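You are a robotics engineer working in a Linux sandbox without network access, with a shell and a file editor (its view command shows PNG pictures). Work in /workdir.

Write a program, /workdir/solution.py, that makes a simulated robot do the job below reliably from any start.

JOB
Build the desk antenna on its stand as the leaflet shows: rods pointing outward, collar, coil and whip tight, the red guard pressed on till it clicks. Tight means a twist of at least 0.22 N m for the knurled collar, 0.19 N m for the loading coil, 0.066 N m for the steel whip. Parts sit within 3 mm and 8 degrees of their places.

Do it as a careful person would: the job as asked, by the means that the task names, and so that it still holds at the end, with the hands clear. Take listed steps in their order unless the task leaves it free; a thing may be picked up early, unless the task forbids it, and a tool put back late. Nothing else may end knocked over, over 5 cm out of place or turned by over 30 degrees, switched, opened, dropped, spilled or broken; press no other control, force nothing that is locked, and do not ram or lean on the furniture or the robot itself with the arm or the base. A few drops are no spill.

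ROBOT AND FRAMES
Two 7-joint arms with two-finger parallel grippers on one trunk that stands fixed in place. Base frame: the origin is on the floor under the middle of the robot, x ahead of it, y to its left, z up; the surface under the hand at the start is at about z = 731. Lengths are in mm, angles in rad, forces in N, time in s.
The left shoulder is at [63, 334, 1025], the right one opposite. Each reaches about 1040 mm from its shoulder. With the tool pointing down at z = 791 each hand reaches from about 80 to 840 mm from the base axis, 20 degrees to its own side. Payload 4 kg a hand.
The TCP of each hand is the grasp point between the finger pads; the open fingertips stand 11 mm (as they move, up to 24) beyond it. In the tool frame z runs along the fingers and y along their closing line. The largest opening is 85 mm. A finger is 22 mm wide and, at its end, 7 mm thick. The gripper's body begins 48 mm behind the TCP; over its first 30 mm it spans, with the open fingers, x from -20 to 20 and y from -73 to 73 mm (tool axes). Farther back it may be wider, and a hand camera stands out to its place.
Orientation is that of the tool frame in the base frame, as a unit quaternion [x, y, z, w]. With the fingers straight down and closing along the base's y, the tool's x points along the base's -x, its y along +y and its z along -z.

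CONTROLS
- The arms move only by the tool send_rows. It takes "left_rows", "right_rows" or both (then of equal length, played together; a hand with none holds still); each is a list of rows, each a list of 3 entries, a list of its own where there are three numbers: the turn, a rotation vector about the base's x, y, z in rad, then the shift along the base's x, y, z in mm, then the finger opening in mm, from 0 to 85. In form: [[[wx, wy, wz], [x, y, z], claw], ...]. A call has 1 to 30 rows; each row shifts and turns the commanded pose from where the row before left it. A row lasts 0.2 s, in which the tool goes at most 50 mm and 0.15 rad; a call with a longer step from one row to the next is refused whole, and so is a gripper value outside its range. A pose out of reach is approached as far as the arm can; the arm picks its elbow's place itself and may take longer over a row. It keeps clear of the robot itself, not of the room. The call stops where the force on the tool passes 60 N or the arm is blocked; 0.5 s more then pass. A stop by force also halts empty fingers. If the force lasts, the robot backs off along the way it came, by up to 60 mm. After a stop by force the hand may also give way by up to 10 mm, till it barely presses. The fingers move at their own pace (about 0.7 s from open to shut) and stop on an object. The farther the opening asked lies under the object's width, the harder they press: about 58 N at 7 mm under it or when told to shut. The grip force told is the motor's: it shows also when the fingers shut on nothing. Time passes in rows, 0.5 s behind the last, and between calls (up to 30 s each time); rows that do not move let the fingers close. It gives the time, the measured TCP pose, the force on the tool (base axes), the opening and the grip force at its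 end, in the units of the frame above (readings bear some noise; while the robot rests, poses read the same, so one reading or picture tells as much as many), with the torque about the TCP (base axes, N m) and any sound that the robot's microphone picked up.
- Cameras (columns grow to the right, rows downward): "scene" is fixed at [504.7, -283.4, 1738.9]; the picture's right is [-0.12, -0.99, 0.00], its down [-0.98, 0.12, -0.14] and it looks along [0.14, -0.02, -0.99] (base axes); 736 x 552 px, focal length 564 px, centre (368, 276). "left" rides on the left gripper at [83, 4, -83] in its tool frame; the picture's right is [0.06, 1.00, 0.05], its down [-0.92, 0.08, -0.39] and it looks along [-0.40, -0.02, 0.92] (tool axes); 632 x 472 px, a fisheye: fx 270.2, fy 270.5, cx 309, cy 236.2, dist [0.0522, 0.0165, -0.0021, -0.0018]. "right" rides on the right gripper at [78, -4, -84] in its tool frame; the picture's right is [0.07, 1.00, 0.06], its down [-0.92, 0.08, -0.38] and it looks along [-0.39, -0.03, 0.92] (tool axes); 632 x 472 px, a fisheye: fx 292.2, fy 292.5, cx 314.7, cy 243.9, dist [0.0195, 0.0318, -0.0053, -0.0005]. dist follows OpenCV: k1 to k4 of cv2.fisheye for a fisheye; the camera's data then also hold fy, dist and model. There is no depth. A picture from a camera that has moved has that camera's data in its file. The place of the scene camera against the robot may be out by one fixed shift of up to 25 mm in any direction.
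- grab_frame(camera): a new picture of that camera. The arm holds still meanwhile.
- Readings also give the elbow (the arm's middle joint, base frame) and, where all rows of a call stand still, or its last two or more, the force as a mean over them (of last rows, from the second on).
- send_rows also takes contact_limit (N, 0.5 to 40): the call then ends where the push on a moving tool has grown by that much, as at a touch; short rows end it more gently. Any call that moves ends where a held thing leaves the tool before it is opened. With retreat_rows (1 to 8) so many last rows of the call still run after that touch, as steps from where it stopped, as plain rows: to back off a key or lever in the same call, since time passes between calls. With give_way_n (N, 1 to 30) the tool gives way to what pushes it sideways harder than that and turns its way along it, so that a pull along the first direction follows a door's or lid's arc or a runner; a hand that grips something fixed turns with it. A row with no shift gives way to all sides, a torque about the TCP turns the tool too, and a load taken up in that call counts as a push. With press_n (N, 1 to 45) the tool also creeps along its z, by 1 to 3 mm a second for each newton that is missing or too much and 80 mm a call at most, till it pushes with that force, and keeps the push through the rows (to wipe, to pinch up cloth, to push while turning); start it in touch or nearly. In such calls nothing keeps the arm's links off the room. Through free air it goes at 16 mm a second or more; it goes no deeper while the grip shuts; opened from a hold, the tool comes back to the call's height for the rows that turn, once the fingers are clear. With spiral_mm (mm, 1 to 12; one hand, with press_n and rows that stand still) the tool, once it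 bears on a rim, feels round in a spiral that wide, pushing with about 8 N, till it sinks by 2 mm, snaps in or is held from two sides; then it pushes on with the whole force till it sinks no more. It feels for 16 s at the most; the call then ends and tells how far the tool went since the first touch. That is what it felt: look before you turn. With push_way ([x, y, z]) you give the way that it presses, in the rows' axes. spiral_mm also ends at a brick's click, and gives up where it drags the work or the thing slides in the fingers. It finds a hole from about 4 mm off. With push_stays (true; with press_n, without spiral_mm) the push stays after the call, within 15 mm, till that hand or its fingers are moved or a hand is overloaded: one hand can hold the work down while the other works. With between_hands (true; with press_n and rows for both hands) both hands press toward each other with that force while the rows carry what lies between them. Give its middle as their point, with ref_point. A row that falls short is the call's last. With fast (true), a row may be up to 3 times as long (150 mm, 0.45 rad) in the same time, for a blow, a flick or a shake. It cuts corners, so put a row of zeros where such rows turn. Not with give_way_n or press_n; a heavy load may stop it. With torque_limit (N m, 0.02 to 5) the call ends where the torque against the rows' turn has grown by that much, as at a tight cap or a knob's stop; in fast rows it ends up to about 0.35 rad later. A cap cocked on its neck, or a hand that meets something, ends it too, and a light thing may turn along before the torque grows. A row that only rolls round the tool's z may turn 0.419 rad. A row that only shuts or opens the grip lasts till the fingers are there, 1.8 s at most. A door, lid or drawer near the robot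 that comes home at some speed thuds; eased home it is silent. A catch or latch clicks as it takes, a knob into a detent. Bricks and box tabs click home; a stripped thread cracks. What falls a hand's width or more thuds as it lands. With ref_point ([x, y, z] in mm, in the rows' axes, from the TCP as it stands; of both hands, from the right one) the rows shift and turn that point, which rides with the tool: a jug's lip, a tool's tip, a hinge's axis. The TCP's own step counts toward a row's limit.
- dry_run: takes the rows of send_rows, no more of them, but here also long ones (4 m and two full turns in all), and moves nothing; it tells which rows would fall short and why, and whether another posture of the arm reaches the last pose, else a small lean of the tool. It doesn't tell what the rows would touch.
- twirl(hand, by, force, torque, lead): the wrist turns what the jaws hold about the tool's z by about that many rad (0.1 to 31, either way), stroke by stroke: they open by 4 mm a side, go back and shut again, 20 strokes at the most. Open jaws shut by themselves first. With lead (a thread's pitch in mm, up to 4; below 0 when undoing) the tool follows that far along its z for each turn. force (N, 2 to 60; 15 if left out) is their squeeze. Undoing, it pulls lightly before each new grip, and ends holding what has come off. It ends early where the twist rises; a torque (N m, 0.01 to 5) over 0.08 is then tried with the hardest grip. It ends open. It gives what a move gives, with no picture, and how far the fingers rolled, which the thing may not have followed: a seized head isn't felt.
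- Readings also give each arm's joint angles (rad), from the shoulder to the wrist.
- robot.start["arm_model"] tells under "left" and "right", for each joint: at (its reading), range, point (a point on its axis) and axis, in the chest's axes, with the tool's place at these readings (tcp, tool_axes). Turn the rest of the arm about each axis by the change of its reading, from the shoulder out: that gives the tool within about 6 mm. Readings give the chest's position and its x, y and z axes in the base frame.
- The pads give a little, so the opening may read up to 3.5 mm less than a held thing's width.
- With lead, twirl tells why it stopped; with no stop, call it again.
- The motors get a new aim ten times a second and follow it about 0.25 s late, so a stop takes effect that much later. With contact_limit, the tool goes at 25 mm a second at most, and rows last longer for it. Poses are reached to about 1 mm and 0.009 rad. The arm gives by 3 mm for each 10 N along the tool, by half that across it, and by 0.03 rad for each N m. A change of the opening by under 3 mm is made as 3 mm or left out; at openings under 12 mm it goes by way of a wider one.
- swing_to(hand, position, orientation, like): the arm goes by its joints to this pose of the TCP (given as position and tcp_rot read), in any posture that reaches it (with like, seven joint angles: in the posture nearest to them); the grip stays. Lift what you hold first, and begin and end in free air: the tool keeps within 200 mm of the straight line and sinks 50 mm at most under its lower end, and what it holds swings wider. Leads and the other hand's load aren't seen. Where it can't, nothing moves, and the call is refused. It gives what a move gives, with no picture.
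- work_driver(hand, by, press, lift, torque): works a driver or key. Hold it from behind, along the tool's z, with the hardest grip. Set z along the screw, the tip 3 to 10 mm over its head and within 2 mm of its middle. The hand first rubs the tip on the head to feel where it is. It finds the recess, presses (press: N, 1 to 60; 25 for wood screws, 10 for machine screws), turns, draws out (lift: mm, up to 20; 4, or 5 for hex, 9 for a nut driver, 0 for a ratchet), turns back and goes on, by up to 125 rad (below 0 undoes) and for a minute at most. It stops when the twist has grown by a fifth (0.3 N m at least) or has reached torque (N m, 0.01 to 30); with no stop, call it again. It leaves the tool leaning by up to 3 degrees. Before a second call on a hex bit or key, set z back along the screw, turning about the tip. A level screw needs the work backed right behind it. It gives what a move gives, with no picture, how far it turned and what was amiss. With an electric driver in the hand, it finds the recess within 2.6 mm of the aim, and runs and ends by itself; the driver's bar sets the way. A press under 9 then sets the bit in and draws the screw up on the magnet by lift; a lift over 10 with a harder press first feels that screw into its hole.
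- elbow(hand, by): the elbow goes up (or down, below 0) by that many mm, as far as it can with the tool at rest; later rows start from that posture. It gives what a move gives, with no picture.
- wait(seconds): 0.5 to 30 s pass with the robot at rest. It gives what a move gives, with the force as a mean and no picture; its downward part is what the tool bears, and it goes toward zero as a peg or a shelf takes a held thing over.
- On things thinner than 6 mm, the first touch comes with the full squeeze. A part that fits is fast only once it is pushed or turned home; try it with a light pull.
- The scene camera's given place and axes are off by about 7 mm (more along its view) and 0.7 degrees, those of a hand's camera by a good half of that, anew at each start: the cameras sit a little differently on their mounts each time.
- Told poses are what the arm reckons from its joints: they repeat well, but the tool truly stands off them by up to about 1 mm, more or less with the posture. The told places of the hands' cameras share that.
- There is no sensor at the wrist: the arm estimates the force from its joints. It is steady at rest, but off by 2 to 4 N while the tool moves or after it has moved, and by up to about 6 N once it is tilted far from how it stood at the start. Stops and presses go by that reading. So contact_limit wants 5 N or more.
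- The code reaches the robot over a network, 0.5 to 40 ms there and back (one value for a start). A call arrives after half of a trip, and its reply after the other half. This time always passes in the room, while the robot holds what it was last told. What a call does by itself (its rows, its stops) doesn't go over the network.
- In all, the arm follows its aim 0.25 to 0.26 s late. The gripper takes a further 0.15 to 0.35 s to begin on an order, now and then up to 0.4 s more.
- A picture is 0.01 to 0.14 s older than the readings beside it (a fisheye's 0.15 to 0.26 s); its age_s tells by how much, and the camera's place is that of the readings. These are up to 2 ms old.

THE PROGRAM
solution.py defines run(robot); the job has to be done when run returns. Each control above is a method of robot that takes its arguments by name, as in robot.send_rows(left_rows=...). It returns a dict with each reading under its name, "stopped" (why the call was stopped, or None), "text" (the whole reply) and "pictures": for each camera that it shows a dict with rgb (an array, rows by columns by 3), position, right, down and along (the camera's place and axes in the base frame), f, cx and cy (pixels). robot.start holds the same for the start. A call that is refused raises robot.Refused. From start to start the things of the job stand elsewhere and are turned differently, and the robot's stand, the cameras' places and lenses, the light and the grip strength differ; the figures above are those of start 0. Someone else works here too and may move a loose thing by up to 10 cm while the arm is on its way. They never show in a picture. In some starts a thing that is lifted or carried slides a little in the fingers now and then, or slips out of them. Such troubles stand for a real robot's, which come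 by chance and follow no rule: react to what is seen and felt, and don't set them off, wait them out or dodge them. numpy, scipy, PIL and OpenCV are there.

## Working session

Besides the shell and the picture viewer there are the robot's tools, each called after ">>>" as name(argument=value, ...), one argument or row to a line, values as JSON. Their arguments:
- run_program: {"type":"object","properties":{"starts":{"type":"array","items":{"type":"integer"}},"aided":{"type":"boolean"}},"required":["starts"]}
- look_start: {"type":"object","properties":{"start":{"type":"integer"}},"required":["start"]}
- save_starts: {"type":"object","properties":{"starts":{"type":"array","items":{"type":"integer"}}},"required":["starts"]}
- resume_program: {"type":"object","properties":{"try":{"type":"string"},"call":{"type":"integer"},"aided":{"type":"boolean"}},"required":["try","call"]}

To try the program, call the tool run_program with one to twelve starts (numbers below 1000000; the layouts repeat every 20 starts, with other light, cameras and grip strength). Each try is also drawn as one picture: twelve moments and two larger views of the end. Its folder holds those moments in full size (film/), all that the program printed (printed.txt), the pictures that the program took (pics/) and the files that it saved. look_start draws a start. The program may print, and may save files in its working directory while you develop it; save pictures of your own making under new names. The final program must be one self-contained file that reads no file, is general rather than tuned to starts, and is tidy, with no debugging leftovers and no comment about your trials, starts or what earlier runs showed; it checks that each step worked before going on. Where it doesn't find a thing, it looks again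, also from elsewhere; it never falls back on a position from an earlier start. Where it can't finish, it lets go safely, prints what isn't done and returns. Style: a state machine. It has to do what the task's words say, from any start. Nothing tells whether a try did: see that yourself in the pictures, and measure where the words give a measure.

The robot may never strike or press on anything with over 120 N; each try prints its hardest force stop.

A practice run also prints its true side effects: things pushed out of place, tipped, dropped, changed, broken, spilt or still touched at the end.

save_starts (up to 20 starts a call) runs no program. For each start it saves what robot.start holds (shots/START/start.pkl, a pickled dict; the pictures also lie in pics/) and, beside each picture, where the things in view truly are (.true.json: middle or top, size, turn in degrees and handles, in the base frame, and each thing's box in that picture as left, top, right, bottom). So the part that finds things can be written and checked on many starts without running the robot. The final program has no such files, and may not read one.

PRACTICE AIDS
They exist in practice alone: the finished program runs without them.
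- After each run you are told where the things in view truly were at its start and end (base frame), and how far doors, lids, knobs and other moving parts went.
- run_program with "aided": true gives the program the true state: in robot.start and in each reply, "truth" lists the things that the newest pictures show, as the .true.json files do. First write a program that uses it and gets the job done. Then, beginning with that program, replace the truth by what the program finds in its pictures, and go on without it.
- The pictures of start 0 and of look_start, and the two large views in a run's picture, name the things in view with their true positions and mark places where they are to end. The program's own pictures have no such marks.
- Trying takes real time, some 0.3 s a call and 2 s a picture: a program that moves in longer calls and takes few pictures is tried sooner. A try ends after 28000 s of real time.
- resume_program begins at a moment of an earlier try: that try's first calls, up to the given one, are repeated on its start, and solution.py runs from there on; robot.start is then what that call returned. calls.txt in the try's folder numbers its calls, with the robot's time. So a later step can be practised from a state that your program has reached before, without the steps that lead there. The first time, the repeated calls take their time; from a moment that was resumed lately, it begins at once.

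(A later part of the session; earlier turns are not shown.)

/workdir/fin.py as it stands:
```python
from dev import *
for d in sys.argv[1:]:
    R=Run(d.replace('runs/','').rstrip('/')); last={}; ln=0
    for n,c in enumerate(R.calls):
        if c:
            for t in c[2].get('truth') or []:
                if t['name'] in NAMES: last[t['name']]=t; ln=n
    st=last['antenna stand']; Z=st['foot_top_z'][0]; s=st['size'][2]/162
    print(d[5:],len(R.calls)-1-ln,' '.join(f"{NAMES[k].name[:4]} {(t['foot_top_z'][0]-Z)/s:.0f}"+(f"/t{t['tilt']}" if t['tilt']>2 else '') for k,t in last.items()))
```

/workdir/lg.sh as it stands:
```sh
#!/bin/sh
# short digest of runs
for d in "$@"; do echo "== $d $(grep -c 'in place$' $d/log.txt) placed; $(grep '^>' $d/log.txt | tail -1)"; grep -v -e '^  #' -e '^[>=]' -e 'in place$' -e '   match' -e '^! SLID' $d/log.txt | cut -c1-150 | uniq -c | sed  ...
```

>>> run_program(
  starts=[100,101,103,112,107,109,110,113,114,115,116,117],
  aided=true,
)

```text
start 100: the program ran to its end; ended at 1390 s after 865 calls; force stops 0; side effects: none; picture: runs/029_start100/film.png
truly, at the start (base frame, mm): antenna stand middle [607.0, -20.0, 817.0], turned 160.0 degrees; copper sleeve middle [654.0, -210.0, 759.0], turned 145.0 degrees; cross hub middle [564.0, -226.0, 741.0], turned -71.0 degrees; radial rod middle [721.0, -549.0, 746.0], turned 38.0 degrees; radial rod middle [801.0, -219.0, 745.0], turned 40.0 degrees; radial rod middle [568.0, -477.0, 745.0], turned -113.0 degrees; radial rod middle [840.0, -332.0, 745.0], turned -11.0 degrees; clamp disc middle [585.0, -338.0, 739.0], turned -58.0 degrees; insulator middle [680.0, -300.0, 741.0], turned -42.0 degrees; knurled collar middle [593.0, -138.0, 739.0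], turned 111.0 degrees; loading coil middle [800.0, -422.0, 745.0], turned 120.0 degrees; steel whip middle [850.0, -550.0, 786.0], turned 113.0 degrees; tip guard middle [499.0, -486.0, 739.0], turned 145.0 degrees; training pack middle [647.0, 110.0, 773.0], turned -73.0 degrees; power supply middle [565.0, 244.0, 748.0], turned -55.0 degrees; training pack middle [690.0, 123.0, 773.0], turned -73.0 degrees
truly, at the end (base frame, mm): antenna stand middle [606.0, -19.0, 817.0], turned 159.0 degrees; copper sleeve middle [606.0, -19.0, 782.0], turned 35.0 degrees; cross hub middle [605.0, -19.0, 821.0], turned 158.0 degrees; radial rod middle [671.0, -46.0, 830.0], turned -22.0 degrees; radial rod middle [631.0, 47.0, 830.0], turned 68.0 degrees; radial rod middle [578.0, -84.0, 830.0], turned -112.0 degrees; radial rod middle [539.0, 8.0, 830.0], turned 157.0 degrees; clamp disc middle [605.0, -19.0, 851.0], turned -124.0 degrees; insulator middle [605.0, -19.0, 883.0], turned -110.0 degrees; knurled collar middle [606.0, -19.0, 866.0], turned -47.0 degrees; loading coil middle [606.0, -19.0, 919.0], turned 137.0 degrees; steel whip middle [606.0, -19.0, 987.0], turned 48.0 degrees; tip guard middle [606.0, -18.0, 1034.0], turned 129.0 degrees; radial holder middle [745.0, -501.0, 741.0], turned -75.0 degrees; power supply middle [565.0, 244.0, 748.0], turned -55.0 degrees; capacitor middle [676.0, 260.0, 750.0], turned -46.0 degrees
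The antenna is built.

start 101: the program ran to its end; ended at 1289 s after 778 calls; force stops 0; side effects: none; picture: runs/029_start101/film.png
truly, at the start (base frame, mm): antenna stand middle [686.0, -423.0, 828.0], turned 10.0 degrees; copper sleeve middle [545.0, -357.0, 769.0], turned -114.0 degrees; cross hub middle [454.0, -204.0, 751.0], turned 26.0 degrees; radial rod middle [577.0, -766.0, 755.0], turned -81.0 degrees; radial rod middle [411.0, -673.0, 756.0], turned 24.0 degrees; radial rod middle [474.0, -885.0, 755.0], turned -117.0 degrees; radial rod middle [597.0, -560.0, 755.0], turned 115.0 degrees; clamp disc middle [690.0, -851.0, 749.0], turned -104.0 degrees; insulator middle [808.0, -226.0, 751.0], turned -4.0 degrees; knurled collar middle [640.0, -236.0, 749.0], turned 142.0 degrees; loading coil middle [557.0, -189.0, 755.0], turned 160.0 degrees; steel whip middle [678.0, -731.0, 797.0], turned -169.0 degrees; tip guard middle [447.0, -395.0, 749.0], turned -149.0 degrees; training pack middle [590.0, -13.0, 781.0], turned -119.0 degrees; training pack middle [628.0, -34.0, 781.0], turned -119.0 degrees; training pack middle [665.0, -54.0, 781.0], turned -119.0 degrees
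truly, at the end (base frame, mm): antenna stand middle [683.0, -420.0, 828.0], turned 9.0 degrees; copper sleeve middle [683.0, -420.0, 793.0], turned 59.0 degrees; cross hub middle [684.0, -420.0, 833.0], turned -171.0 degrees; radial rod middle [694.0, -491.0, 841.0], turned -82.0 degrees; radial rod middle [674.0, -349.0, 841.0], turned 99.0 degrees; radial rod middle [755.0, -410.0, 841.0], turned 8.0 degrees; radial rod middle [613.0, -430.0, 841.0], turned -171.0 degrees; clamp disc middle [684.0, -420.0, 863.0], turned -21.0 degrees; insulator middle [683.0, -420.0, 895.0], turned -28.0 degrees; knurled collar middle [683.0, -420.0, 878.0], turned -75.0 degrees; loading coil middle [683.0, -420.0, 932.0], turned 93.0 degrees; steel whip middle [683.0, -420.0, 1001.0], turned 100.0 degrees; tip guard middle [683.0, -420.0, 1049.0], turned -127.0 degrees; radial holder middle [489.0, -652.0, 751.0], turned -146.0 degrees; whip holder middle [678.0, -731.0, 751.0], turned -101.0 degrees
The antenna is built.

start 103: the program ran to its end; ended at 1884 s after 1375 calls; force stops 1, the hardest at 60 N; side effects: ant stand is still touched; picture: runs/029_start103/film.png
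truly, at the start (base frame, mm): antenna stand middle [658.0, -255.0, 820.0], turned -179.0 degrees; copper sleeve middle [690.0, -416.0, 768.0], turned -163.0 degrees; cross hub middle [446.0, -309.0, 752.0], turned 127.0 degrees; radial rod middle [510.0, -130.0, 756.0], turned -176.0 degrees; radial rod middle [747.0, -631.0, 756.0], turned 160.0 degrees; radial rod middle [591.0, -643.0, 756.0], turned -73.0 degrees; radial rod middle [799.0, -368.0, 756.0], turned 8.0 degrees; clamp disc middle [368.0, -67.0, 750.0], turned 147.0 degrees; insulator middle [737.0, 71.0, 752.0], turned 84.0 degrees; knurled collar middle [685.0, -2.0, 750.0], turned 169.0 degrees; loading coil middle [777.0, -152.0, 756.0], turned -171.0 degrees; steel whip middle [768.0, -568.0, 793.0], turned -152.0 degrees; tip guard middle [506.0, -244.0, 750.0], turned 168.0 degrees; training pack middle [556.0, 120.0, 786.0], turned -72.0 degrees; training pack middle [600.0, 134.0, 786.0], turned -72.0 degrees; training pack middle [643.0, 148.0, 786.0], turned -72.0 degrees
truly, at the end (base frame, mm): antenna stand middle [656.0, -253.0, 820.0], turned -179.0 degrees; copper sleeve middle [657.0, -253.0, 789.0], turned -119.0 degrees; cross hub middle [655.0, -253.0, 825.0], turned -179.0 degrees; radial rod middle [656.0, -315.0, 841.0], turned -89.0 degrees; radial rod middle [445.0, -286.0, 793.0], turned 159.0 degrees; radial rod middle [591.0, -252.0, 831.0], turned -179.0 degrees; radial rod middle [653.0, -199.0, 862.0], turned 92.0 degrees; clamp disc middle [656.0, -254.0, 856.0], turned 44.0 degrees; insulator middle [655.0, -253.0, 884.0], turned 66.0 degrees; knurled collar middle [656.0, -253.0, 869.0], turned -26.0 degrees; loading coil middle [656.0, -253.0, 917.0],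 turned -105.0 degrees; steel whip middle [768.0, -568.0, 793.0], turned -152.0 degrees; tip guard middle [506.0, -244.0, 750.0], turned 168.0 degrees; radial holder middle [595.0, -478.0, 752.0], turned 85.0 degrees; leaflet middle [971.0, -247.0, 882.0], turned -85.0 degrees; training pack middle [556.0, 120.0, 786.0], turned -72.0 degrees
  return _methods._mean(a, axis=axis, dtype=dtype,
  ret = ret.dtype.type(ret / rcount)
ZeroDivisionError: division by zero

start 112: the program ran to its end; ended at 1942 s after 1094 calls; force stops 0; side effects: none; picture: runs/029_start112/film.png
truly, at the start (base frame, mm): antenna stand middle [602.0, -389.0, 814.0], turned -84.0 degrees; copper sleeve middle [470.0, -255.0, 760.0], turned -74.0 degrees; cross hub middle [731.0, -177.0, 744.0], turned 16.0 degrees; radial rod middle [767.0, -402.0, 748.0], turned 59.0 degrees; radial rod middle [515.0, -575.0, 748.0], turned 103.0 degrees; radial rod middle [386.0, -352.0, 748.0], turned 117.0 degrees; radial rod middle [588.0, -749.0, 748.0], turned -113.0 degrees; clamp disc middle [511.0, -141.0, 742.0], turned -61.0 degrees; insulator middle [551.0, -249.0, 744.0], turned 166.0 degrees; knurled collar middle [746.0, -115.0, 742.0], turned -161.0 degrees; loading coil middle [701.0, -622.0, 748.0], turned -80.0 degrees; steel whip middle [752.0, -598.0, 786.0], turned 118.0 degrees; tip guard middle [680.0, -126.0, 742.0], turned -69.0 degrees; radial holder middle [544.0, -584.0, 744.0], turned -49.0 degrees; training pack middle [646.0, 86.0, 778.0], turned -141.0 degrees; training pack middle [675.0, 50.0, 778.0], turned -141.0 degrees
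truly, at the end (base frame, mm): antenna stand middle [608.0, -388.0, 814.0], turned -94.0 degrees; copper sleeve middle [609.0, -387.0, 782.0], turned 58.0 degrees; cross hub middle [608.0, -387.0, 818.0], turned -6.0 degrees; radial rod middle [601.0, -452.0, 826.0], turned -96.0 degrees; radial rod middle [543.0, -381.0, 826.0], turned 174.0 degrees; radial rod middle [615.0, -322.0, 826.0], turned 84.0 degrees; radial rod middle [673.0, -394.0, 826.0], turned -6.0 degrees; clamp disc middle [608.0, -387.0, 846.0], turned 150.0 degrees; insulator middle [607.0, -387.0, 875.0], turned 118.0 degrees; knurled collar middle [608.0, -388.0, 859.0], turned -103.0 degrees; loading coil middle [608.0, -388.0, 909.0], turned 172.0 degrees; steel whip middle [608.0, -388.0, 971.0], turned -39.0 degrees; tip guard middle [609.0, -388.0, 1015.0], turned -118.0 degrees; radial holder middle [543.0, -584.0, 744.0], turned -50.0 degrees; power supply middle [514.0, 159.0, 752.0], turned -137.0 degrees
The antenna is built.

start 107: the program ran to its end; ended at 1674 s after 1001 calls; force stops 0; side effects: none; picture: runs/029_start107/film.png
truly, at the start (base frame, mm): antenna stand middle [734.0, -236.0, 820.0], turned -104.0 degrees; copper sleeve middle [714.0, -86.0, 769.0], turned 165.0 degrees; cross hub middle [819.0, -83.0, 753.0], turned -13.0 degrees; radial rod middle [592.0, -143.0, 757.0], turned 6.0 degrees; radial rod middle [596.0, -232.0, 757.0], turned -147.0 degrees; radial rod middle [513.0, -545.0, 757.0], turned -176.0 degrees; radial rod middle [700.0, -512.0, 757.0], turned -70.0 degrees; clamp disc middle [566.0, -338.0, 751.0], turned 36.0 degrees; insulator middle [786.0, -340.0, 753.0], turned 133.0 degrees; knurled collar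 middle [555.0, -104.0, 751.0], turned -44.0 degrees; loading coil middle [490.0, -80.0, 757.0], turned -85.0 degrees; steel whip middle [790.0, -542.0, 794.0], turned 62.0 degrees; tip guard middle [388.0, -359.0, 751.0], turned 13.0 degrees; radial holder middle [635.0, -496.0, 754.0], turned -67.0 degrees; training pack middle [651.0, 56.0, 787.0], turned -42.0 degrees; training pack middle [681.0, 89.0, 787.0], turned -42.0 degrees
truly, at the end (base frame, mm): antenna stand middle [494.0, -77.0, 820.0], turned -105.0 degrees; copper sleeve middle [495.0, -77.0, 790.0], turned 123.0 degrees; cross hub middle [494.0, -77.0, 825.0], turned 74.0 degrees; radial rod middle [513.0, -17.0, 832.0], turned 73.0 degrees; radial rod middle [555.0, -95.0, 832.0], turned -17.0 degrees; radial rod middle [434.0, -58.0, 832.0], turned 163.0 degrees; radial rod middle [475.0, -137.0, 832.0], turned -108.0 degrees; clamp disc middle [494.0, -78.0, 851.0], turned -26.0 degrees; insulator middle [516.0, -97.0, 777.0], turned 154.0 degrees; knurled collar middle [494.0, -77.0, 864.0], turned -80.0 degrees; loading coil middle [345.0, 131.0, 769.0], turned -162.0 degrees; steel whip middle [790.0, -542.0, 794.0], turned 62.0 degrees; tip guard middle [388.0, -359.0, 751.0], turned 13.0 degrees; power supply middle [534.0, 299.0, 761.0], turned -51.0 degrees; radial holder middle [635.0, -496.0, 754.0], turned -67.0 degrees; cooling fan middle [661.0, 327.0, 764.0], turned -56.0 degrees
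Stopped: the insulator was not found. Not done: insulator, coil, whip, guard

start 109: the program ran to its end; ended at 1305 s after 834 calls; force stops 0; side effects: none; picture: runs/029_start109/film.png
truly, at the start (base frame, mm): antenna stand middle [463.0, -426.0, 814.0], turned -161.0 degrees; copper sleeve middle [629.0, -102.0, 762.0], turned -27.0 degrees; cross hub middle [479.0, -183.0, 746.0], turned 53.0 degrees; radial rod middle [335.0, -585.0, 749.0], turned -146.0 degrees; radial rod middle [673.0, -302.0, 749.0], turned 5.0 degrees; radial rod middle [696.0, -709.0, 749.0], turned -63.0 degrees; radial rod middle [453.0, -582.0, 749.0], turned -84.0 degrees; clamp disc middle [601.0, -544.0, 744.0], turned -56.0 degrees; insulator middle [631.0, -373.0, 746.0], turned 112.0 degrees; knurled collar middle [674.0, -171.0, 744.0], turned -179.0 degrees; loading coil middle [701.0, -522.0, 749.0], turned 93.0 degrees; steel whip middle [596.0, -676.0, 787.0], turned 74.0 degrees; tip guard middle [598.0, -243.0, 744.0], turned -90.0 degrees; radial holder middle [524.0, -653.0, 746.0], turned -107.0 degrees; power supply middle [596.0, 102.0, 753.0], turned -124.0 degrees; whip holder middle [596.0, -676.0, 746.0], turned -92.0 degrees
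truly, at the end (base frame, mm): antenna stand middle [461.0, -423.0, 814.0], turned -159.0 degrees; copper sleeve middle [461.0, -423.0, 783.0], turned -171.0 degrees; cross hub middle [461.0, -423.0, 818.0], turned 21.0 degrees; radial rod middle [484.0, -484.0, 826.0], turned -69.0 degrees; radial rod middle [521.0, -401.0, 826.0], turned 21.0 degrees; radial rod middle [401.0, -447.0, 826.0], turned -159.0 degrees; radial rod middle [438.0, -364.0, 826.0], turned 111.0 degrees; clamp disc middle [460.0, -424.0, 845.0], turned -66.0 degrees; insulator middle [461.0, -424.0, 874.0], turned 145.0 degrees; knurled collar middle [461.0, -423.0, 858.0], turned 24.0 degrees; loading coil middle [461.0, -423.0, 907.0], turned 166.0 degrees; steel whip middle [461.0, -423.0, 968.0], turned 146.0 degrees; tip guard middle [461.0, -423.0, 1011.0], turned -128.0 degrees; radial holder middle [524.0, -653.0, 746.0], turned -107.0 degrees; whip holder middle [596.0, -676.0, 746.0], turned -92.0 degrees
The antenna is built.

start 110: the program ran to its end; ended at 1636 s after 2101 calls; force stops 0; side effects: none; picture: runs/029_start110/film.png
truly, at the start (base frame, mm): antenna stand middle [464.0, -380.0, 817.0], turned 147.0 degrees; copper sleeve middle [428.0, -472.0, 763.0], turned -37.0 degrees; cross hub middle [581.0, -433.0, 746.0], turned -23.0 degrees; radial rod middle [683.0, -310.0, 750.0], turned -109.0 degrees; radial rod middle [628.0, -548.0, 750.0], turned -20.0 degrees; radial rod middle [711.0, -425.0, 750.0], turned 136.0 degrees; radial rod middle [515.0, -725.0, 750.0], turned -167.0 degrees; clamp disc middle [440.0, -37.0, 744.0], turned 148.0 degrees; insulator middle [501.0, -211.0, 746.0], turned -37.0 degrees; knurled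 collar middle [543.0, -195.0, 744.0], turned 121.0 degrees; loading coil middle [687.0, -196.0, 750.0], turned -54.0 degrees; steel whip middle [601.0, -654.0, 789.0], turned -133.0 degrees; tip guard middle [586.0, -360.0, 744.0], turned 124.0 degrees; radial holder middle [483.0, -607.0, 746.0], turned -91.0 degrees; whip holder middle [601.0, -654.0, 746.0], turned -103.0 degrees; training pack middle [624.0, 5.0, 783.0], turned -54.0 degrees
truly, at the end (base frame, mm): 
The antenna is built.

start 113: the program ran to its end; ended at 1294 s after 806 calls; force stops 0; side effects: none; picture: runs/029_start113/film.png
truly, at the start (base frame, mm): antenna stand middle [482.0, -269.0, 815.0], turned 68.0 degrees; copper sleeve middle [626.0, -388.0, 762.0], turned 159.0 degrees; cross hub middle [687.0, -527.0, 746.0], turned -47.0 degrees; radial rod middle [466.0, -545.0, 750.0], turned 163.0 degrees; radial rod middle [507.0, -460.0, 750.0], turned 96.0 degrees; radial rod middle [497.0, -620.0, 750.0], turned -7.0 degrees; radial rod middle [520.0, -781.0, 750.0], turned 75.0 degrees; clamp disc middle [706.0, -456.0, 744.0], turned 76.0 degrees; insulator middle [623.0, -220.0, 746.0], turned 39.0 degrees; knurled collar middle [629.0, -159.0, 744.0], turned -158.0 degrees; loading coil middle [761.0, -328.0, 750.0], turned -84.0 degrees; steel whip middle [658.0, -748.0, 787.0], turned -124.0 degrees; tip guard middle [315.0, -497.0, 744.0], turned -65.0 degrees; radial holder middle [626.0, -632.0, 747.0], turned -156.0 degrees; training pack middle [636.0, -29.0, 780.0], turned -116.0 degrees; training pack middle [677.0, -49.0, 780.0], turned -116.0 degrees
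truly, at the end (base frame, mm): antenna stand middle [480.0, -268.0, 815.0], turned 68.0 degrees; copper sleeve middle [480.0, -267.0, 783.0], turned 109.0 degrees; cross hub middle [480.0, -267.0, 819.0], turned 68.0 degrees; radial rod middle [504.0, -207.0, 827.0], turned 68.0 degrees; radial rod middle [539.0, -291.0, 826.0], turned -22.0 degrees; radial rod middle [455.0, -326.0, 827.0], turned -112.0 degrees; radial rod middle [420.0, -242.0, 827.0], turned 158.0 degrees; clamp disc middle [480.0, -267.0, 846.0], turned 99.0 degrees; insulator middle [481.0, -267.0, 874.0], turned -103.0 degrees; knurled collar middle [480.0, -268.0, 859.0], turned -37.0 degrees; loading coil middle [480.0, -268.0, 907.0], turned -48.0 degrees; steel whip middle [480.0, -268.0, 969.0], turned -137.0 degrees; tip guard middle [480.0, -268.0, 1012.0], turned 129.0 degrees; radial holder middle [626.0, -632.0, 747.0], turned -156.0 degrees
The antenna is built.

start 114: the program ran to its end; ended at 1756 s after 1148 calls; force stops 0; side effects: none; picture: runs/029_start114/film.png
truly, at the start (base frame, mm): antenna stand middle [656.0, -274.0, 804.0], turned -96.0 degrees; copper sleeve middle [819.0, -246.0, 751.0], turned -143.0 degrees; cross hub middle [448.0, -236.0, 735.0], turned -63.0 degrees; radial rod middle [728.0, -690.0, 739.0], turned 25.0 degrees; radial rod middle [718.0, -499.0, 739.0], turned -6.0 degrees; radial rod middle [551.0, -388.0, 739.0], turned -105.0 degrees; radial rod middle [421.0, -589.0, 739.0], turned 121.0 degrees; clamp disc middle [709.0, -61.0, 733.0], turned 72.0 degrees; insulator middle [650.0, -415.0, 735.0], turned -78.0 degrees; knurled collar middle [609.0, -95.0, 733.0], turned 65.0 degrees; loading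 coil middle [604.0, -169.0, 739.0], turned 2.0 degrees; steel whip middle [834.0, -574.0, 777.0], turned 88.0 degrees; tip guard middle [565.0, -8.0, 733.0], turned 49.0 degrees; radial holder middle [561.0, -569.0, 735.0], turned -115.0 degrees; training pack middle [679.0, 90.0, 768.0], turned -107.0 degrees; training pack middle [722.0, 77.0, 768.0], turned -107.0 degrees
truly, at the end (base frame, mm): antenna stand middle [653.0, -271.0, 804.0], turned -95.0 degrees; copper sleeve middle [653.0, -271.0, 773.0], turned -33.0 degrees; cross hub middle [653.0, -271.0, 809.0], turned 83.0 degrees; radial rod middle [661.0, -207.0, 817.0], turned 83.0 degrees; radial rod middle [717.0, -280.0, 816.0], turned -8.0 degrees; radial rod middle [645.0, -335.0, 816.0], turned -97.0 degrees; radial rod middle [589.0, -262.0, 817.0], turned 172.0 degrees; clamp disc middle [653.0, -271.0, 836.0], turned 50.0 degrees; insulator middle [653.0, -272.0, 865.0], turned -14.0 degrees; knurled collar middle [653.0, -271.0, 849.0], turned -76.0 degrees; loading coil middle [653.0, -271.0, 898.0], turned -137.0 degrees; steel whip middle [653.0, -272.0, 960.0], turned 143.0 degrees; tip guard middle [652.0, -272.0, 1004.0], turned -97.0 degrees; radial holder middle [561.0, -569.0, 735.0], turned -115.0 degrees; power supply middle [551.0, 245.0, 742.0], turned -52.0 degrees; cooling fan middle [657.0, 247.0, 745.0], turned -54.0 degrees
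The antenna is built.

start 115: the program ran to its end; ended at 848 s after 509 calls; force stops 0; side effects: none; picture: runs/029_start115/film.png
truly, at the start (base frame, mm): antenna stand middle [675.0, -398.0, 823.0], turned -87.0 degrees; copper sleeve middle [695.0, -275.0, 767.0], turned 162.0 degrees; cross hub middle [606.0, -185.0, 749.0], turned 121.0 degrees; radial rod middle [372.0, -367.0, 754.0], turned 156.0 degrees; radial rod middle [570.0, -421.0, 754.0], turned -96.0 degrees; radial rod middle [765.0, -553.0, 754.0], turned 22.0 degrees; radial rod middle [575.0, -507.0, 754.0], turned -172.0 degrees; clamp disc middle [836.0, -408.0, 747.0], turned -91.0 degrees; insulator middle [707.0, -125.0, 749.0], turned 3.0 degrees; knurled collar middle [781.0, -337.0, 747.0], turned -2.0 degrees; loading coil middle [708.0, -222.0, 754.0], turned -143.0 degrees; steel whip middle [783.0, -723.0, 794.0], turned 99.0 degrees; tip guard middle [493.0, -533.0, 747.0], turned -53.0 degrees; radial holder middle [581.0, -652.0, 750.0], turned -67.0 degrees; power supply middle [533.0, 159.0, 757.0], turned -119.0 degrees; capacitor middle [637.0, 79.0, 757.0], turned -46.0 degrees
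truly, at the end (base frame, mm): antenna stand middle [675.0, -398.0, 823.0], turned -87.0 degrees; copper sleeve middle [676.0, -399.0, 790.0], turned 149.0 degrees; cross hub middle [675.0, -398.0, 828.0], turned 92.0 degrees; radial rod middle [677.0, -467.0, 836.0], turned -88.0 degrees; radial rod middle [744.0, -396.0, 836.0], turned 2.0 degrees; radial rod middle [606.0, -401.0, 836.0], turned -178.0 degrees; radial rod middle [672.0, -330.0, 836.0], turned 92.0 degrees; clamp disc middle [520.0, -135.0, 767.0], turned -180.0 degrees; insulator middle [707.0, -125.0, 749.0], turned 3.0 degrees; knurled collar middle [781.0, -337.0, 747.0], turned -2.0 degrees; loading coil middle [485.0, -240.0, 766.0], turned -91.0 degrees; steel whip middle [783.0, -723.0, 794.0], turned 99.0 degrees; tip guard middle [493.0, -533.0, 747.0], turned -53.0 degrees; radial holder middle [581.0, -652.0, 750.0], turned -67.0 degrees; power supply middle [533.0, 159.0, 757.0], turned -119.0 degrees; whip holder middle [783.0, -723.0, 749.0], turned -111.0 degrees
Stopped: the disc was not found. Not done: disc, collar, insulator, coil, whip, guard

start 116: the program ran to its end; ended at 1504 s after 931 calls; force stops 0; side effects: none; picture: runs/029_start116/film.png
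truly, at the start (base frame, mm): antenna stand middle [616.0, -304.0, 831.0], turned 175.0 degrees; copper sleeve middle [398.0, -403.0, 772.0], turned -170.0 degrees; cross hub middle [434.0, -70.0, 754.0], turned 169.0 degrees; radial rod middle [596.0, -434.0, 758.0], turned 16.0 degrees; radial rod middle [361.0, -459.0, 758.0], turned -179.0 degrees; radial rod middle [594.0, -764.0, 758.0], turned -70.0 degrees; radial rod middle [688.0, -536.0, 758.0], turned 170.0 degrees; clamp disc middle [656.0, -63.0, 752.0], turned 69.0 degrees; insulator middle [652.0, -179.0, 754.0], turned 95.0 degrees; knurled collar middle [479.0, -173.0, 752.0], turned 142.0 degrees; loading coil middle [745.0, -333.0, 758.0], turned 117.0 degrees; steel whip middle [575.0, -635.0, 800.0], turned 104.0 degrees; tip guard middle [421.0, -309.0, 752.0], turned -109.0 degrees; training pack middle [597.0, 41.0, 787.0], turned -97.0 degrees; training pack middle [642.0, 35.0, 787.0], turned -97.0 degrees; training pack middle [688.0, 30.0, 787.0], turned -97.0 degrees
truly, at the end (base frame, mm): antenna stand middle [615.0, -302.0, 831.0], turned 175.0 degrees; copper sleeve middle [616.0, -301.0, 796.0], turned 3.0 degrees; cross hub middle [616.0, -302.0, 835.0], turned 173.0 degrees; radial rod middle [687.0, -311.0, 844.0], turned -7.0 degrees; radial rod middle [607.0, -373.0, 844.0], turned -97.0 degrees; radial rod middle [625.0, -231.0, 844.0], turned 83.0 degrees; radial rod middle [545.0, -293.0, 844.0], turned 172.0 degrees; clamp disc middle [615.0, -302.0, 865.0], turned 19.0 degrees; insulator middle [616.0, -302.0, 897.0], turned -23.0 degrees; knurled collar middle [615.0, -302.0, 880.0], turned 39.0 degrees; loading coil middle [615.0, -302.0, 934.0], turned -139.0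 degrees; steel whip middle [615.0, -302.0, 1002.0], turned 84.0 degrees; tip guard middle [615.0, -301.0, 1051.0], turned 96.0 degrees; radial holder middle [487.0, -539.0, 755.0], turned -85.0 degrees; whip holder middle [575.0, -635.0, 754.0], turned -118.0 degrees; power supply middle [552.0, 204.0, 761.0], turned -44.0 degrees
The antenna is built.

start 117: the program ran to its end; ended at 1603 s after 1030 calls; force stops 0; side effects: none; picture: runs/029_start117/film.png
truly, at the start (base frame, mm): antenna stand middle [667.0, -349.0, 822.0], turned 146.0 degrees; copper sleeve middle [530.0, -193.0, 768.0], turned 116.0 degrees; cross hub middle [529.0, -350.0, 752.0], turned -88.0 degrees; radial rod middle [336.0, -323.0, 755.0], turned 160.0 degrees; radial rod middle [436.0, -401.0, 755.0], turned -77.0 degrees; radial rod middle [576.0, -497.0, 748.0], turned 107.0 degrees; radial rod middle [336.0, -625.0, 755.0], turned -132.0 degrees; clamp disc middle [505.0, -112.0, 750.0], turned -38.0 degrees; insulator middle [663.0, -117.0, 752.0], turned -66.0 degrees; knurled collar middle [794.0, -132.0, 750.0], turned 62.0 degrees; loading coil middle [715.0, -198.0, 755.0], turned -177.0 degrees; steel whip middle [594.0, -650.0, 794.0], turned -129.0 degrees; tip guard middle [697.0, -580.0, 750.0], turned 51.0 degrees; training pack middle [587.0, -33.0, 788.0], turned -32.0 degrees; training pack middle [613.0, 8.0, 788.0], turned -32.0 degrees; training pack middle [639.0, 50.0, 788.0], turned -32.0 degrees
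truly, at the end (base frame, mm): antenna stand middle [664.0, -344.0, 822.0], turned 148.0 degrees; copper sleeve middle [664.0, -345.0, 790.0], turned -83.0 degrees; cross hub middle [664.0, -345.0, 826.0], turned -32.0 degrees; radial rod middle [719.0, -380.0, 834.0], turned -33.0 degrees; radial rod middle [698.0, -289.0, 834.0], turned 58.0 degrees; radial rod middle [608.0, -310.0, 834.0], turned 148.0 degrees; radial rod middle [628.0, -400.0, 834.0], turned -122.0 degrees; clamp disc middle [663.0, -344.0, 853.0], turned -116.0 degrees; insulator middle [664.0, -345.0, 882.0], turned -71.0 degrees; knurled collar middle [664.0, -344.0, 867.0], turned -157.0 degrees; loading coil middle [664.0, -344.0, 916.0], turned 105.0 degrees; steel whip middle [664.0, -344.0, 979.0], turned 161.0 degrees; tip guard middle [664.0, -344.0, 1023.0], turned 133.0 degrees; radial holder middle [530.0, -589.0, 752.0], turned -159.0 degrees; whip holder middle [594.0, -650.0, 752.0], turned -95.0 degrees; power supply middle [467.0, 222.0, 759.0], turned -63.0 degrees
The antenna is built.
```

```bash
cd /workdir && N=22 ./lg.sh runs/029* 2>&1 | cut -c1-190; python3 fin.py runs/029*
```

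```text
== runs/029_start100 12 placed; > withdraw guard call 863 cpu 118 wall 1961
! INJECTED DROP collar call 277 height 72
collar, carry: the part slipped out of the fingers
collar, pick: the collar is no longer where it was
The antenna is built.
== runs/029_start101 12 placed; > withdraw guard call 776 cpu 126 wall 1850
! INJECTED DROP sleeve call 71 height 183
sleeve, carry: the part slipped out of the fingers
! INJECTED DROP collar call 274 height 183
collar, carry: the part slipped out of the fingers
! UNFLIP left 608 [0.895, 0.319, 1.663, 1.536, 2.642, -1.443, -2.562]
! -> [-0.162, 0.016, 0.065, 1.773, -0.445, 0.443, 0.538]
! UNFLIP left 718 [0.906, 0.33, 1.679, 1.534, 2.639, -1.45, -2.557]
! -> [-0.281, 0.017, -0.058, 1.775, -0.442, 0.433, 0.531]
The antenna is built.
== runs/029_start103 9 placed; > tighten coil call 1374 cpu 170 wall 3944
coil, screw: the arm was stopped: stopped in row 1 (right hand): the force on the tool passed its limit at 60 N (the readings are from after the stop)
! UNFLIP left 756 [-0.215, 0.075, 0.122, 1.501, 3.039, -1.318, -2.967]
! -> [-0.117, 0.014, 0.11, 1.777, -0.442, 0.44, 0.538]
Traceback (most recent call last):
  File "solution.py", line 2473, in run
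    try: _run(spy)
         ~~~~^^^^^
  File "solution.py", line 2350, in run
    builder.run()
    ~~~~~~~~~~~^^
  File "solution.py", line 1562, in run
    state = getattr(self, state.name.lower())()
  File "solution.py", line 2417, in g
    if after: print('=',name,after(B,r))
                             ~~~~~^^^^^
  File "solution.py", line 2444, in <lambda>
    'tighten':lambda B,r:f'{r.name} n {len(B.gauge.loaded)} twist {B.gauge.twist(len(B.gauge.loaded))[0]:.2f} last3 {B.gauge.twist(3)[0]:.2f} sd {np.s
                                                                   ~~~~~~~~~~~~~^^^^^^^^^^^^^^^^^^^^^
  File "solution.py", line 1521, in twist
    return np.mean(self.loaded[-count:]) - np.mean(self.idle), self.SCATTER * math.sqrt(1 / count + 1 / len(self.idle))
                                                                                        ~~^~~~~~~
ZeroDivisionError: division by zero
== runs/029_start107 8 placed; > withdraw insulator call 999 cpu 303 wall 2174
! INJECTED DROP sleeve call 83 height 161
sleeve, carry: the part slipped out of the fingers
hub, pick: the part slipped out of the fingers
rod, pick: the rod is no longer where it was
! INJECTED DROP collar call 353 height 45
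collar, carry: the part slipped out of the fingers
! UNFLIP right 388 [0.108, 0.433, 0.763, 1.382, 2.203, -1.913, -0.995]
! -> [0.459, 0.002, 0.695, 1.785, 2.686, -0.452, -2.585]
! UNFLIP right 402 [1.152, 0.75, 1.532, 1.136, 2.878, -1.777, -1.351]
! -> [-0.288, 0.017, -0.063, 1.772, -0.438, 0.44, 0.536]
collar, carry: the part slipped out of the fingers
! INJECTED DROP insulator call 734 height 161
insulator, carry: the part slipped out of the fingers
insulator, choose: no way to take hold of the insulator
insulator, pick: the coil is no longer where it was
insulator, pick: the insulator is no longer where it was
Stopped: the insulator was not found. Not done: insulator, coil, whip, guard
== runs/029_start109 12 placed; > withdraw guard call 832 cpu 121 wall 1898
! INJECTED DROP collar call 261 height 45
collar, carry: the part slipped out of the fingers
The antenna is built.
== runs/029_start110 12 placed; > withdraw guard call 2099 cpu 205 wall 2484
! INJECTED DROP sleeve call 68 height 195
sleeve, carry: the part slipped out of the fingers
! INJECTED DROP rod call 181 height 193
rod, carry: the part slipped out of the fingers
disc, pick: the hand met something on its way down
! UNFLIP right 1428 [3.058, -0.716, 1.59, 1.14, 0.759, 1.881, 0.389]
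! -> [-0.241, 0.019, -0.009, 1.77, -0.461, 0.45, 0.557]
! INJECTED DROP collar call 1477 height 170
collar, carry: the part slipped out of the fingers
! INJECTED DROP insulator call 1720 height 115
insulator, carry: the part slipped out of the fingers
! INJECTED DROP whip call 1927 height 210
whip, carry: the part slipped out of the fingers
The antenna is built.
== runs/029_start112 12 placed; > withdraw guard call 1092 cpu 282 wall 2524
sleeve, pick: the sleeve is no longer where it was
! INJECTED DROP rod call 140 height 191
rod, carry: the part slipped out of the fingers
! INJECTED DROP rod call 198 height 126
rod, carry: the part slipped out of the fingers
rod, set_down: the part slipped out of the fingers
rod, pick: the rod is no longer where it was
! INJECTED DROP collar call 439 height 121
collar, carry: the part slipped out of the fingers
! INJECTED DROP insulator call 603 height 168
insulator, carry: the part slipped out of the fingers
insulator, set_down: no free way for the arm
insulator, set_down: no room to put the part
      2 coil, pick: the coil is no longer where it was
coil, set_down: the part slipped out of the fingers
! UNFLIP left 898 [-0.417, 0.086, -0.108, 1.515, 3.072, -1.297, -2.99]
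! -> [-0.408, 0.023, -0.187, 1.768, -0.426, 0.438, 0.522]
! INJECTED DROP whip call 921 height 51
whip, carry: the part slipped out of the fingers
The antenna is built.
== runs/029_start113 12 placed; > withdraw guard call 804 cpu 139 wall 2034
! INJECTED DROP hub call 99 height 190
hub, carry: the part slipped out of the fingers
! INJECTED DROP rod call 231 height 132
rod, carry: the part slipped out of the fingers
The antenna is built.
== runs/029_start114 12 placed; > withdraw guard call 1146 cpu 212 wall 2603
! INJECTED DROP hub call 92 height 191
hub, carry: the part slipped out of the fingers
! INJECTED DROP collar call 271 height 166
collar, carry: the part slipped out of the fingers
collar, set_down: the part slipped out of the fingers
collar, pick: the collar is no longer where it was
! INJECTED DROP insulator call 667 height 156
insulator, carry: the part slipped out of the fingers
coil, pick: the coil is no longer where it was
! INJECTED DROP whip call 880 height 51
whip, carry: the part slipped out of the fingers
whip, pick: the holder hangs on the whip
The antenna is built.
== runs/029_start115 6 placed; > withdraw disc call 507 cpu 189 wall 1047
rod, set_down: the part slipped out of the fingers
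! INJECTED DROP disc call 350 height 175
disc, carry: the part slipped out of the fingers
disc, pick: the disc is no longer where it was
Stopped: the disc was not found. Not done: disc, collar, insulator, coil, whip, guard
== runs/029_start116 12 placed; > withdraw guard call 929 cpu 213 wall 2492
! INJECTED DROP collar call 254 height 128
collar, carry: the part slipped out of the fingers
The antenna is built.
== runs/029_start117 12 placed; > withdraw guard call 1027 cpu 164 wall 2268
! INJECTED DROP hub call 94 height 131
hub, carry: the part slipped out of the fingers
rod, pick: the rod is no longer where it was
! INJECTED DROP collar call 340 height 123
collar, carry: the part slipped out of the fingers
! UNFLIP right 375 [-0.44, 0.34, -0.117, 1.56, 2.292, -1.63, -1.121]
! -> [0.274, 0.005, 0.51, 1.784, 2.677, -0.449, -2.583]
! UNFLIP right 390 [1.243, 0.759, 1.501, 1.103, 2.896, -1.845, -1.468]
! -> [1.115, -0.042, 1.326, 1.803, -0.363, 0.429, 0.485]
collar, pick: the collar is no longer where it was
! INJECTED DROP whip call 794 height 207
whip, carry: the part slipped out of the fingers
The antenna is built.
029_start100 0 stan 0 slee 23 hub 77 rod 81 disc 106 insu 135 coll 120 coil 153 whip 196 guar 279
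029_start101 0 stan 0 slee 22/t180 hub 77 rod 81 disc 107 insu 135 coll 121 coil 153 whip 197 guar 279
029_start103 0 stan 0 slee 22 hub 72/t9 rod 83/t37 disc 110 insu 140 coll 125 coil 158 whip 6 guar 0/t90
029_start107 0 stan 0 slee 23 hub 76 rod 80 disc 106 insu 19/t90 coll 120 coil 0 whip 6 guar 0/t90
029_start109 0 stan 0 slee 22 hub 77 rod 80 disc 106 insu 135 coll 121 coil 153 whip 197 guar 279
029_start110 40 stan 0 slee 22/t180 hub 76 rod 80 disc 106 insu 135 coll 120 coil 153 whip 196 guar 0/t90
029_start112 0 stan 0 slee 23 hub 76 rod 80 disc 106 insu 134/t180 coll 120 coil 153 whip 196 guar 278
029_start113 0 stan 0 slee 23 hub 76 rod 80 disc 107 insu 135 coll 120 coil 153 whip 195 guar 278
029_start114 0 stan 0 slee 23 hub 76 rod 80 disc 106 insu 134/t180 coll 121 coil 153 whip 196 guar 278
029_start115 0 stan 0 slee 22 hub 77 rod 81 disc -7/t90 insu 0 coll 0 coil 0 whip 6 guar 0/t90
029_start116 0 stan 0 slee 23 hub 77 rod 81 disc 107 insu 136 coll 122 coil 154 whip 197 guar 280
029_start117 0 stan 0 slee 22 hub 76 rod 80 disc 106 insu 134 coll 120 coil 152 whip 196 guar 278
```

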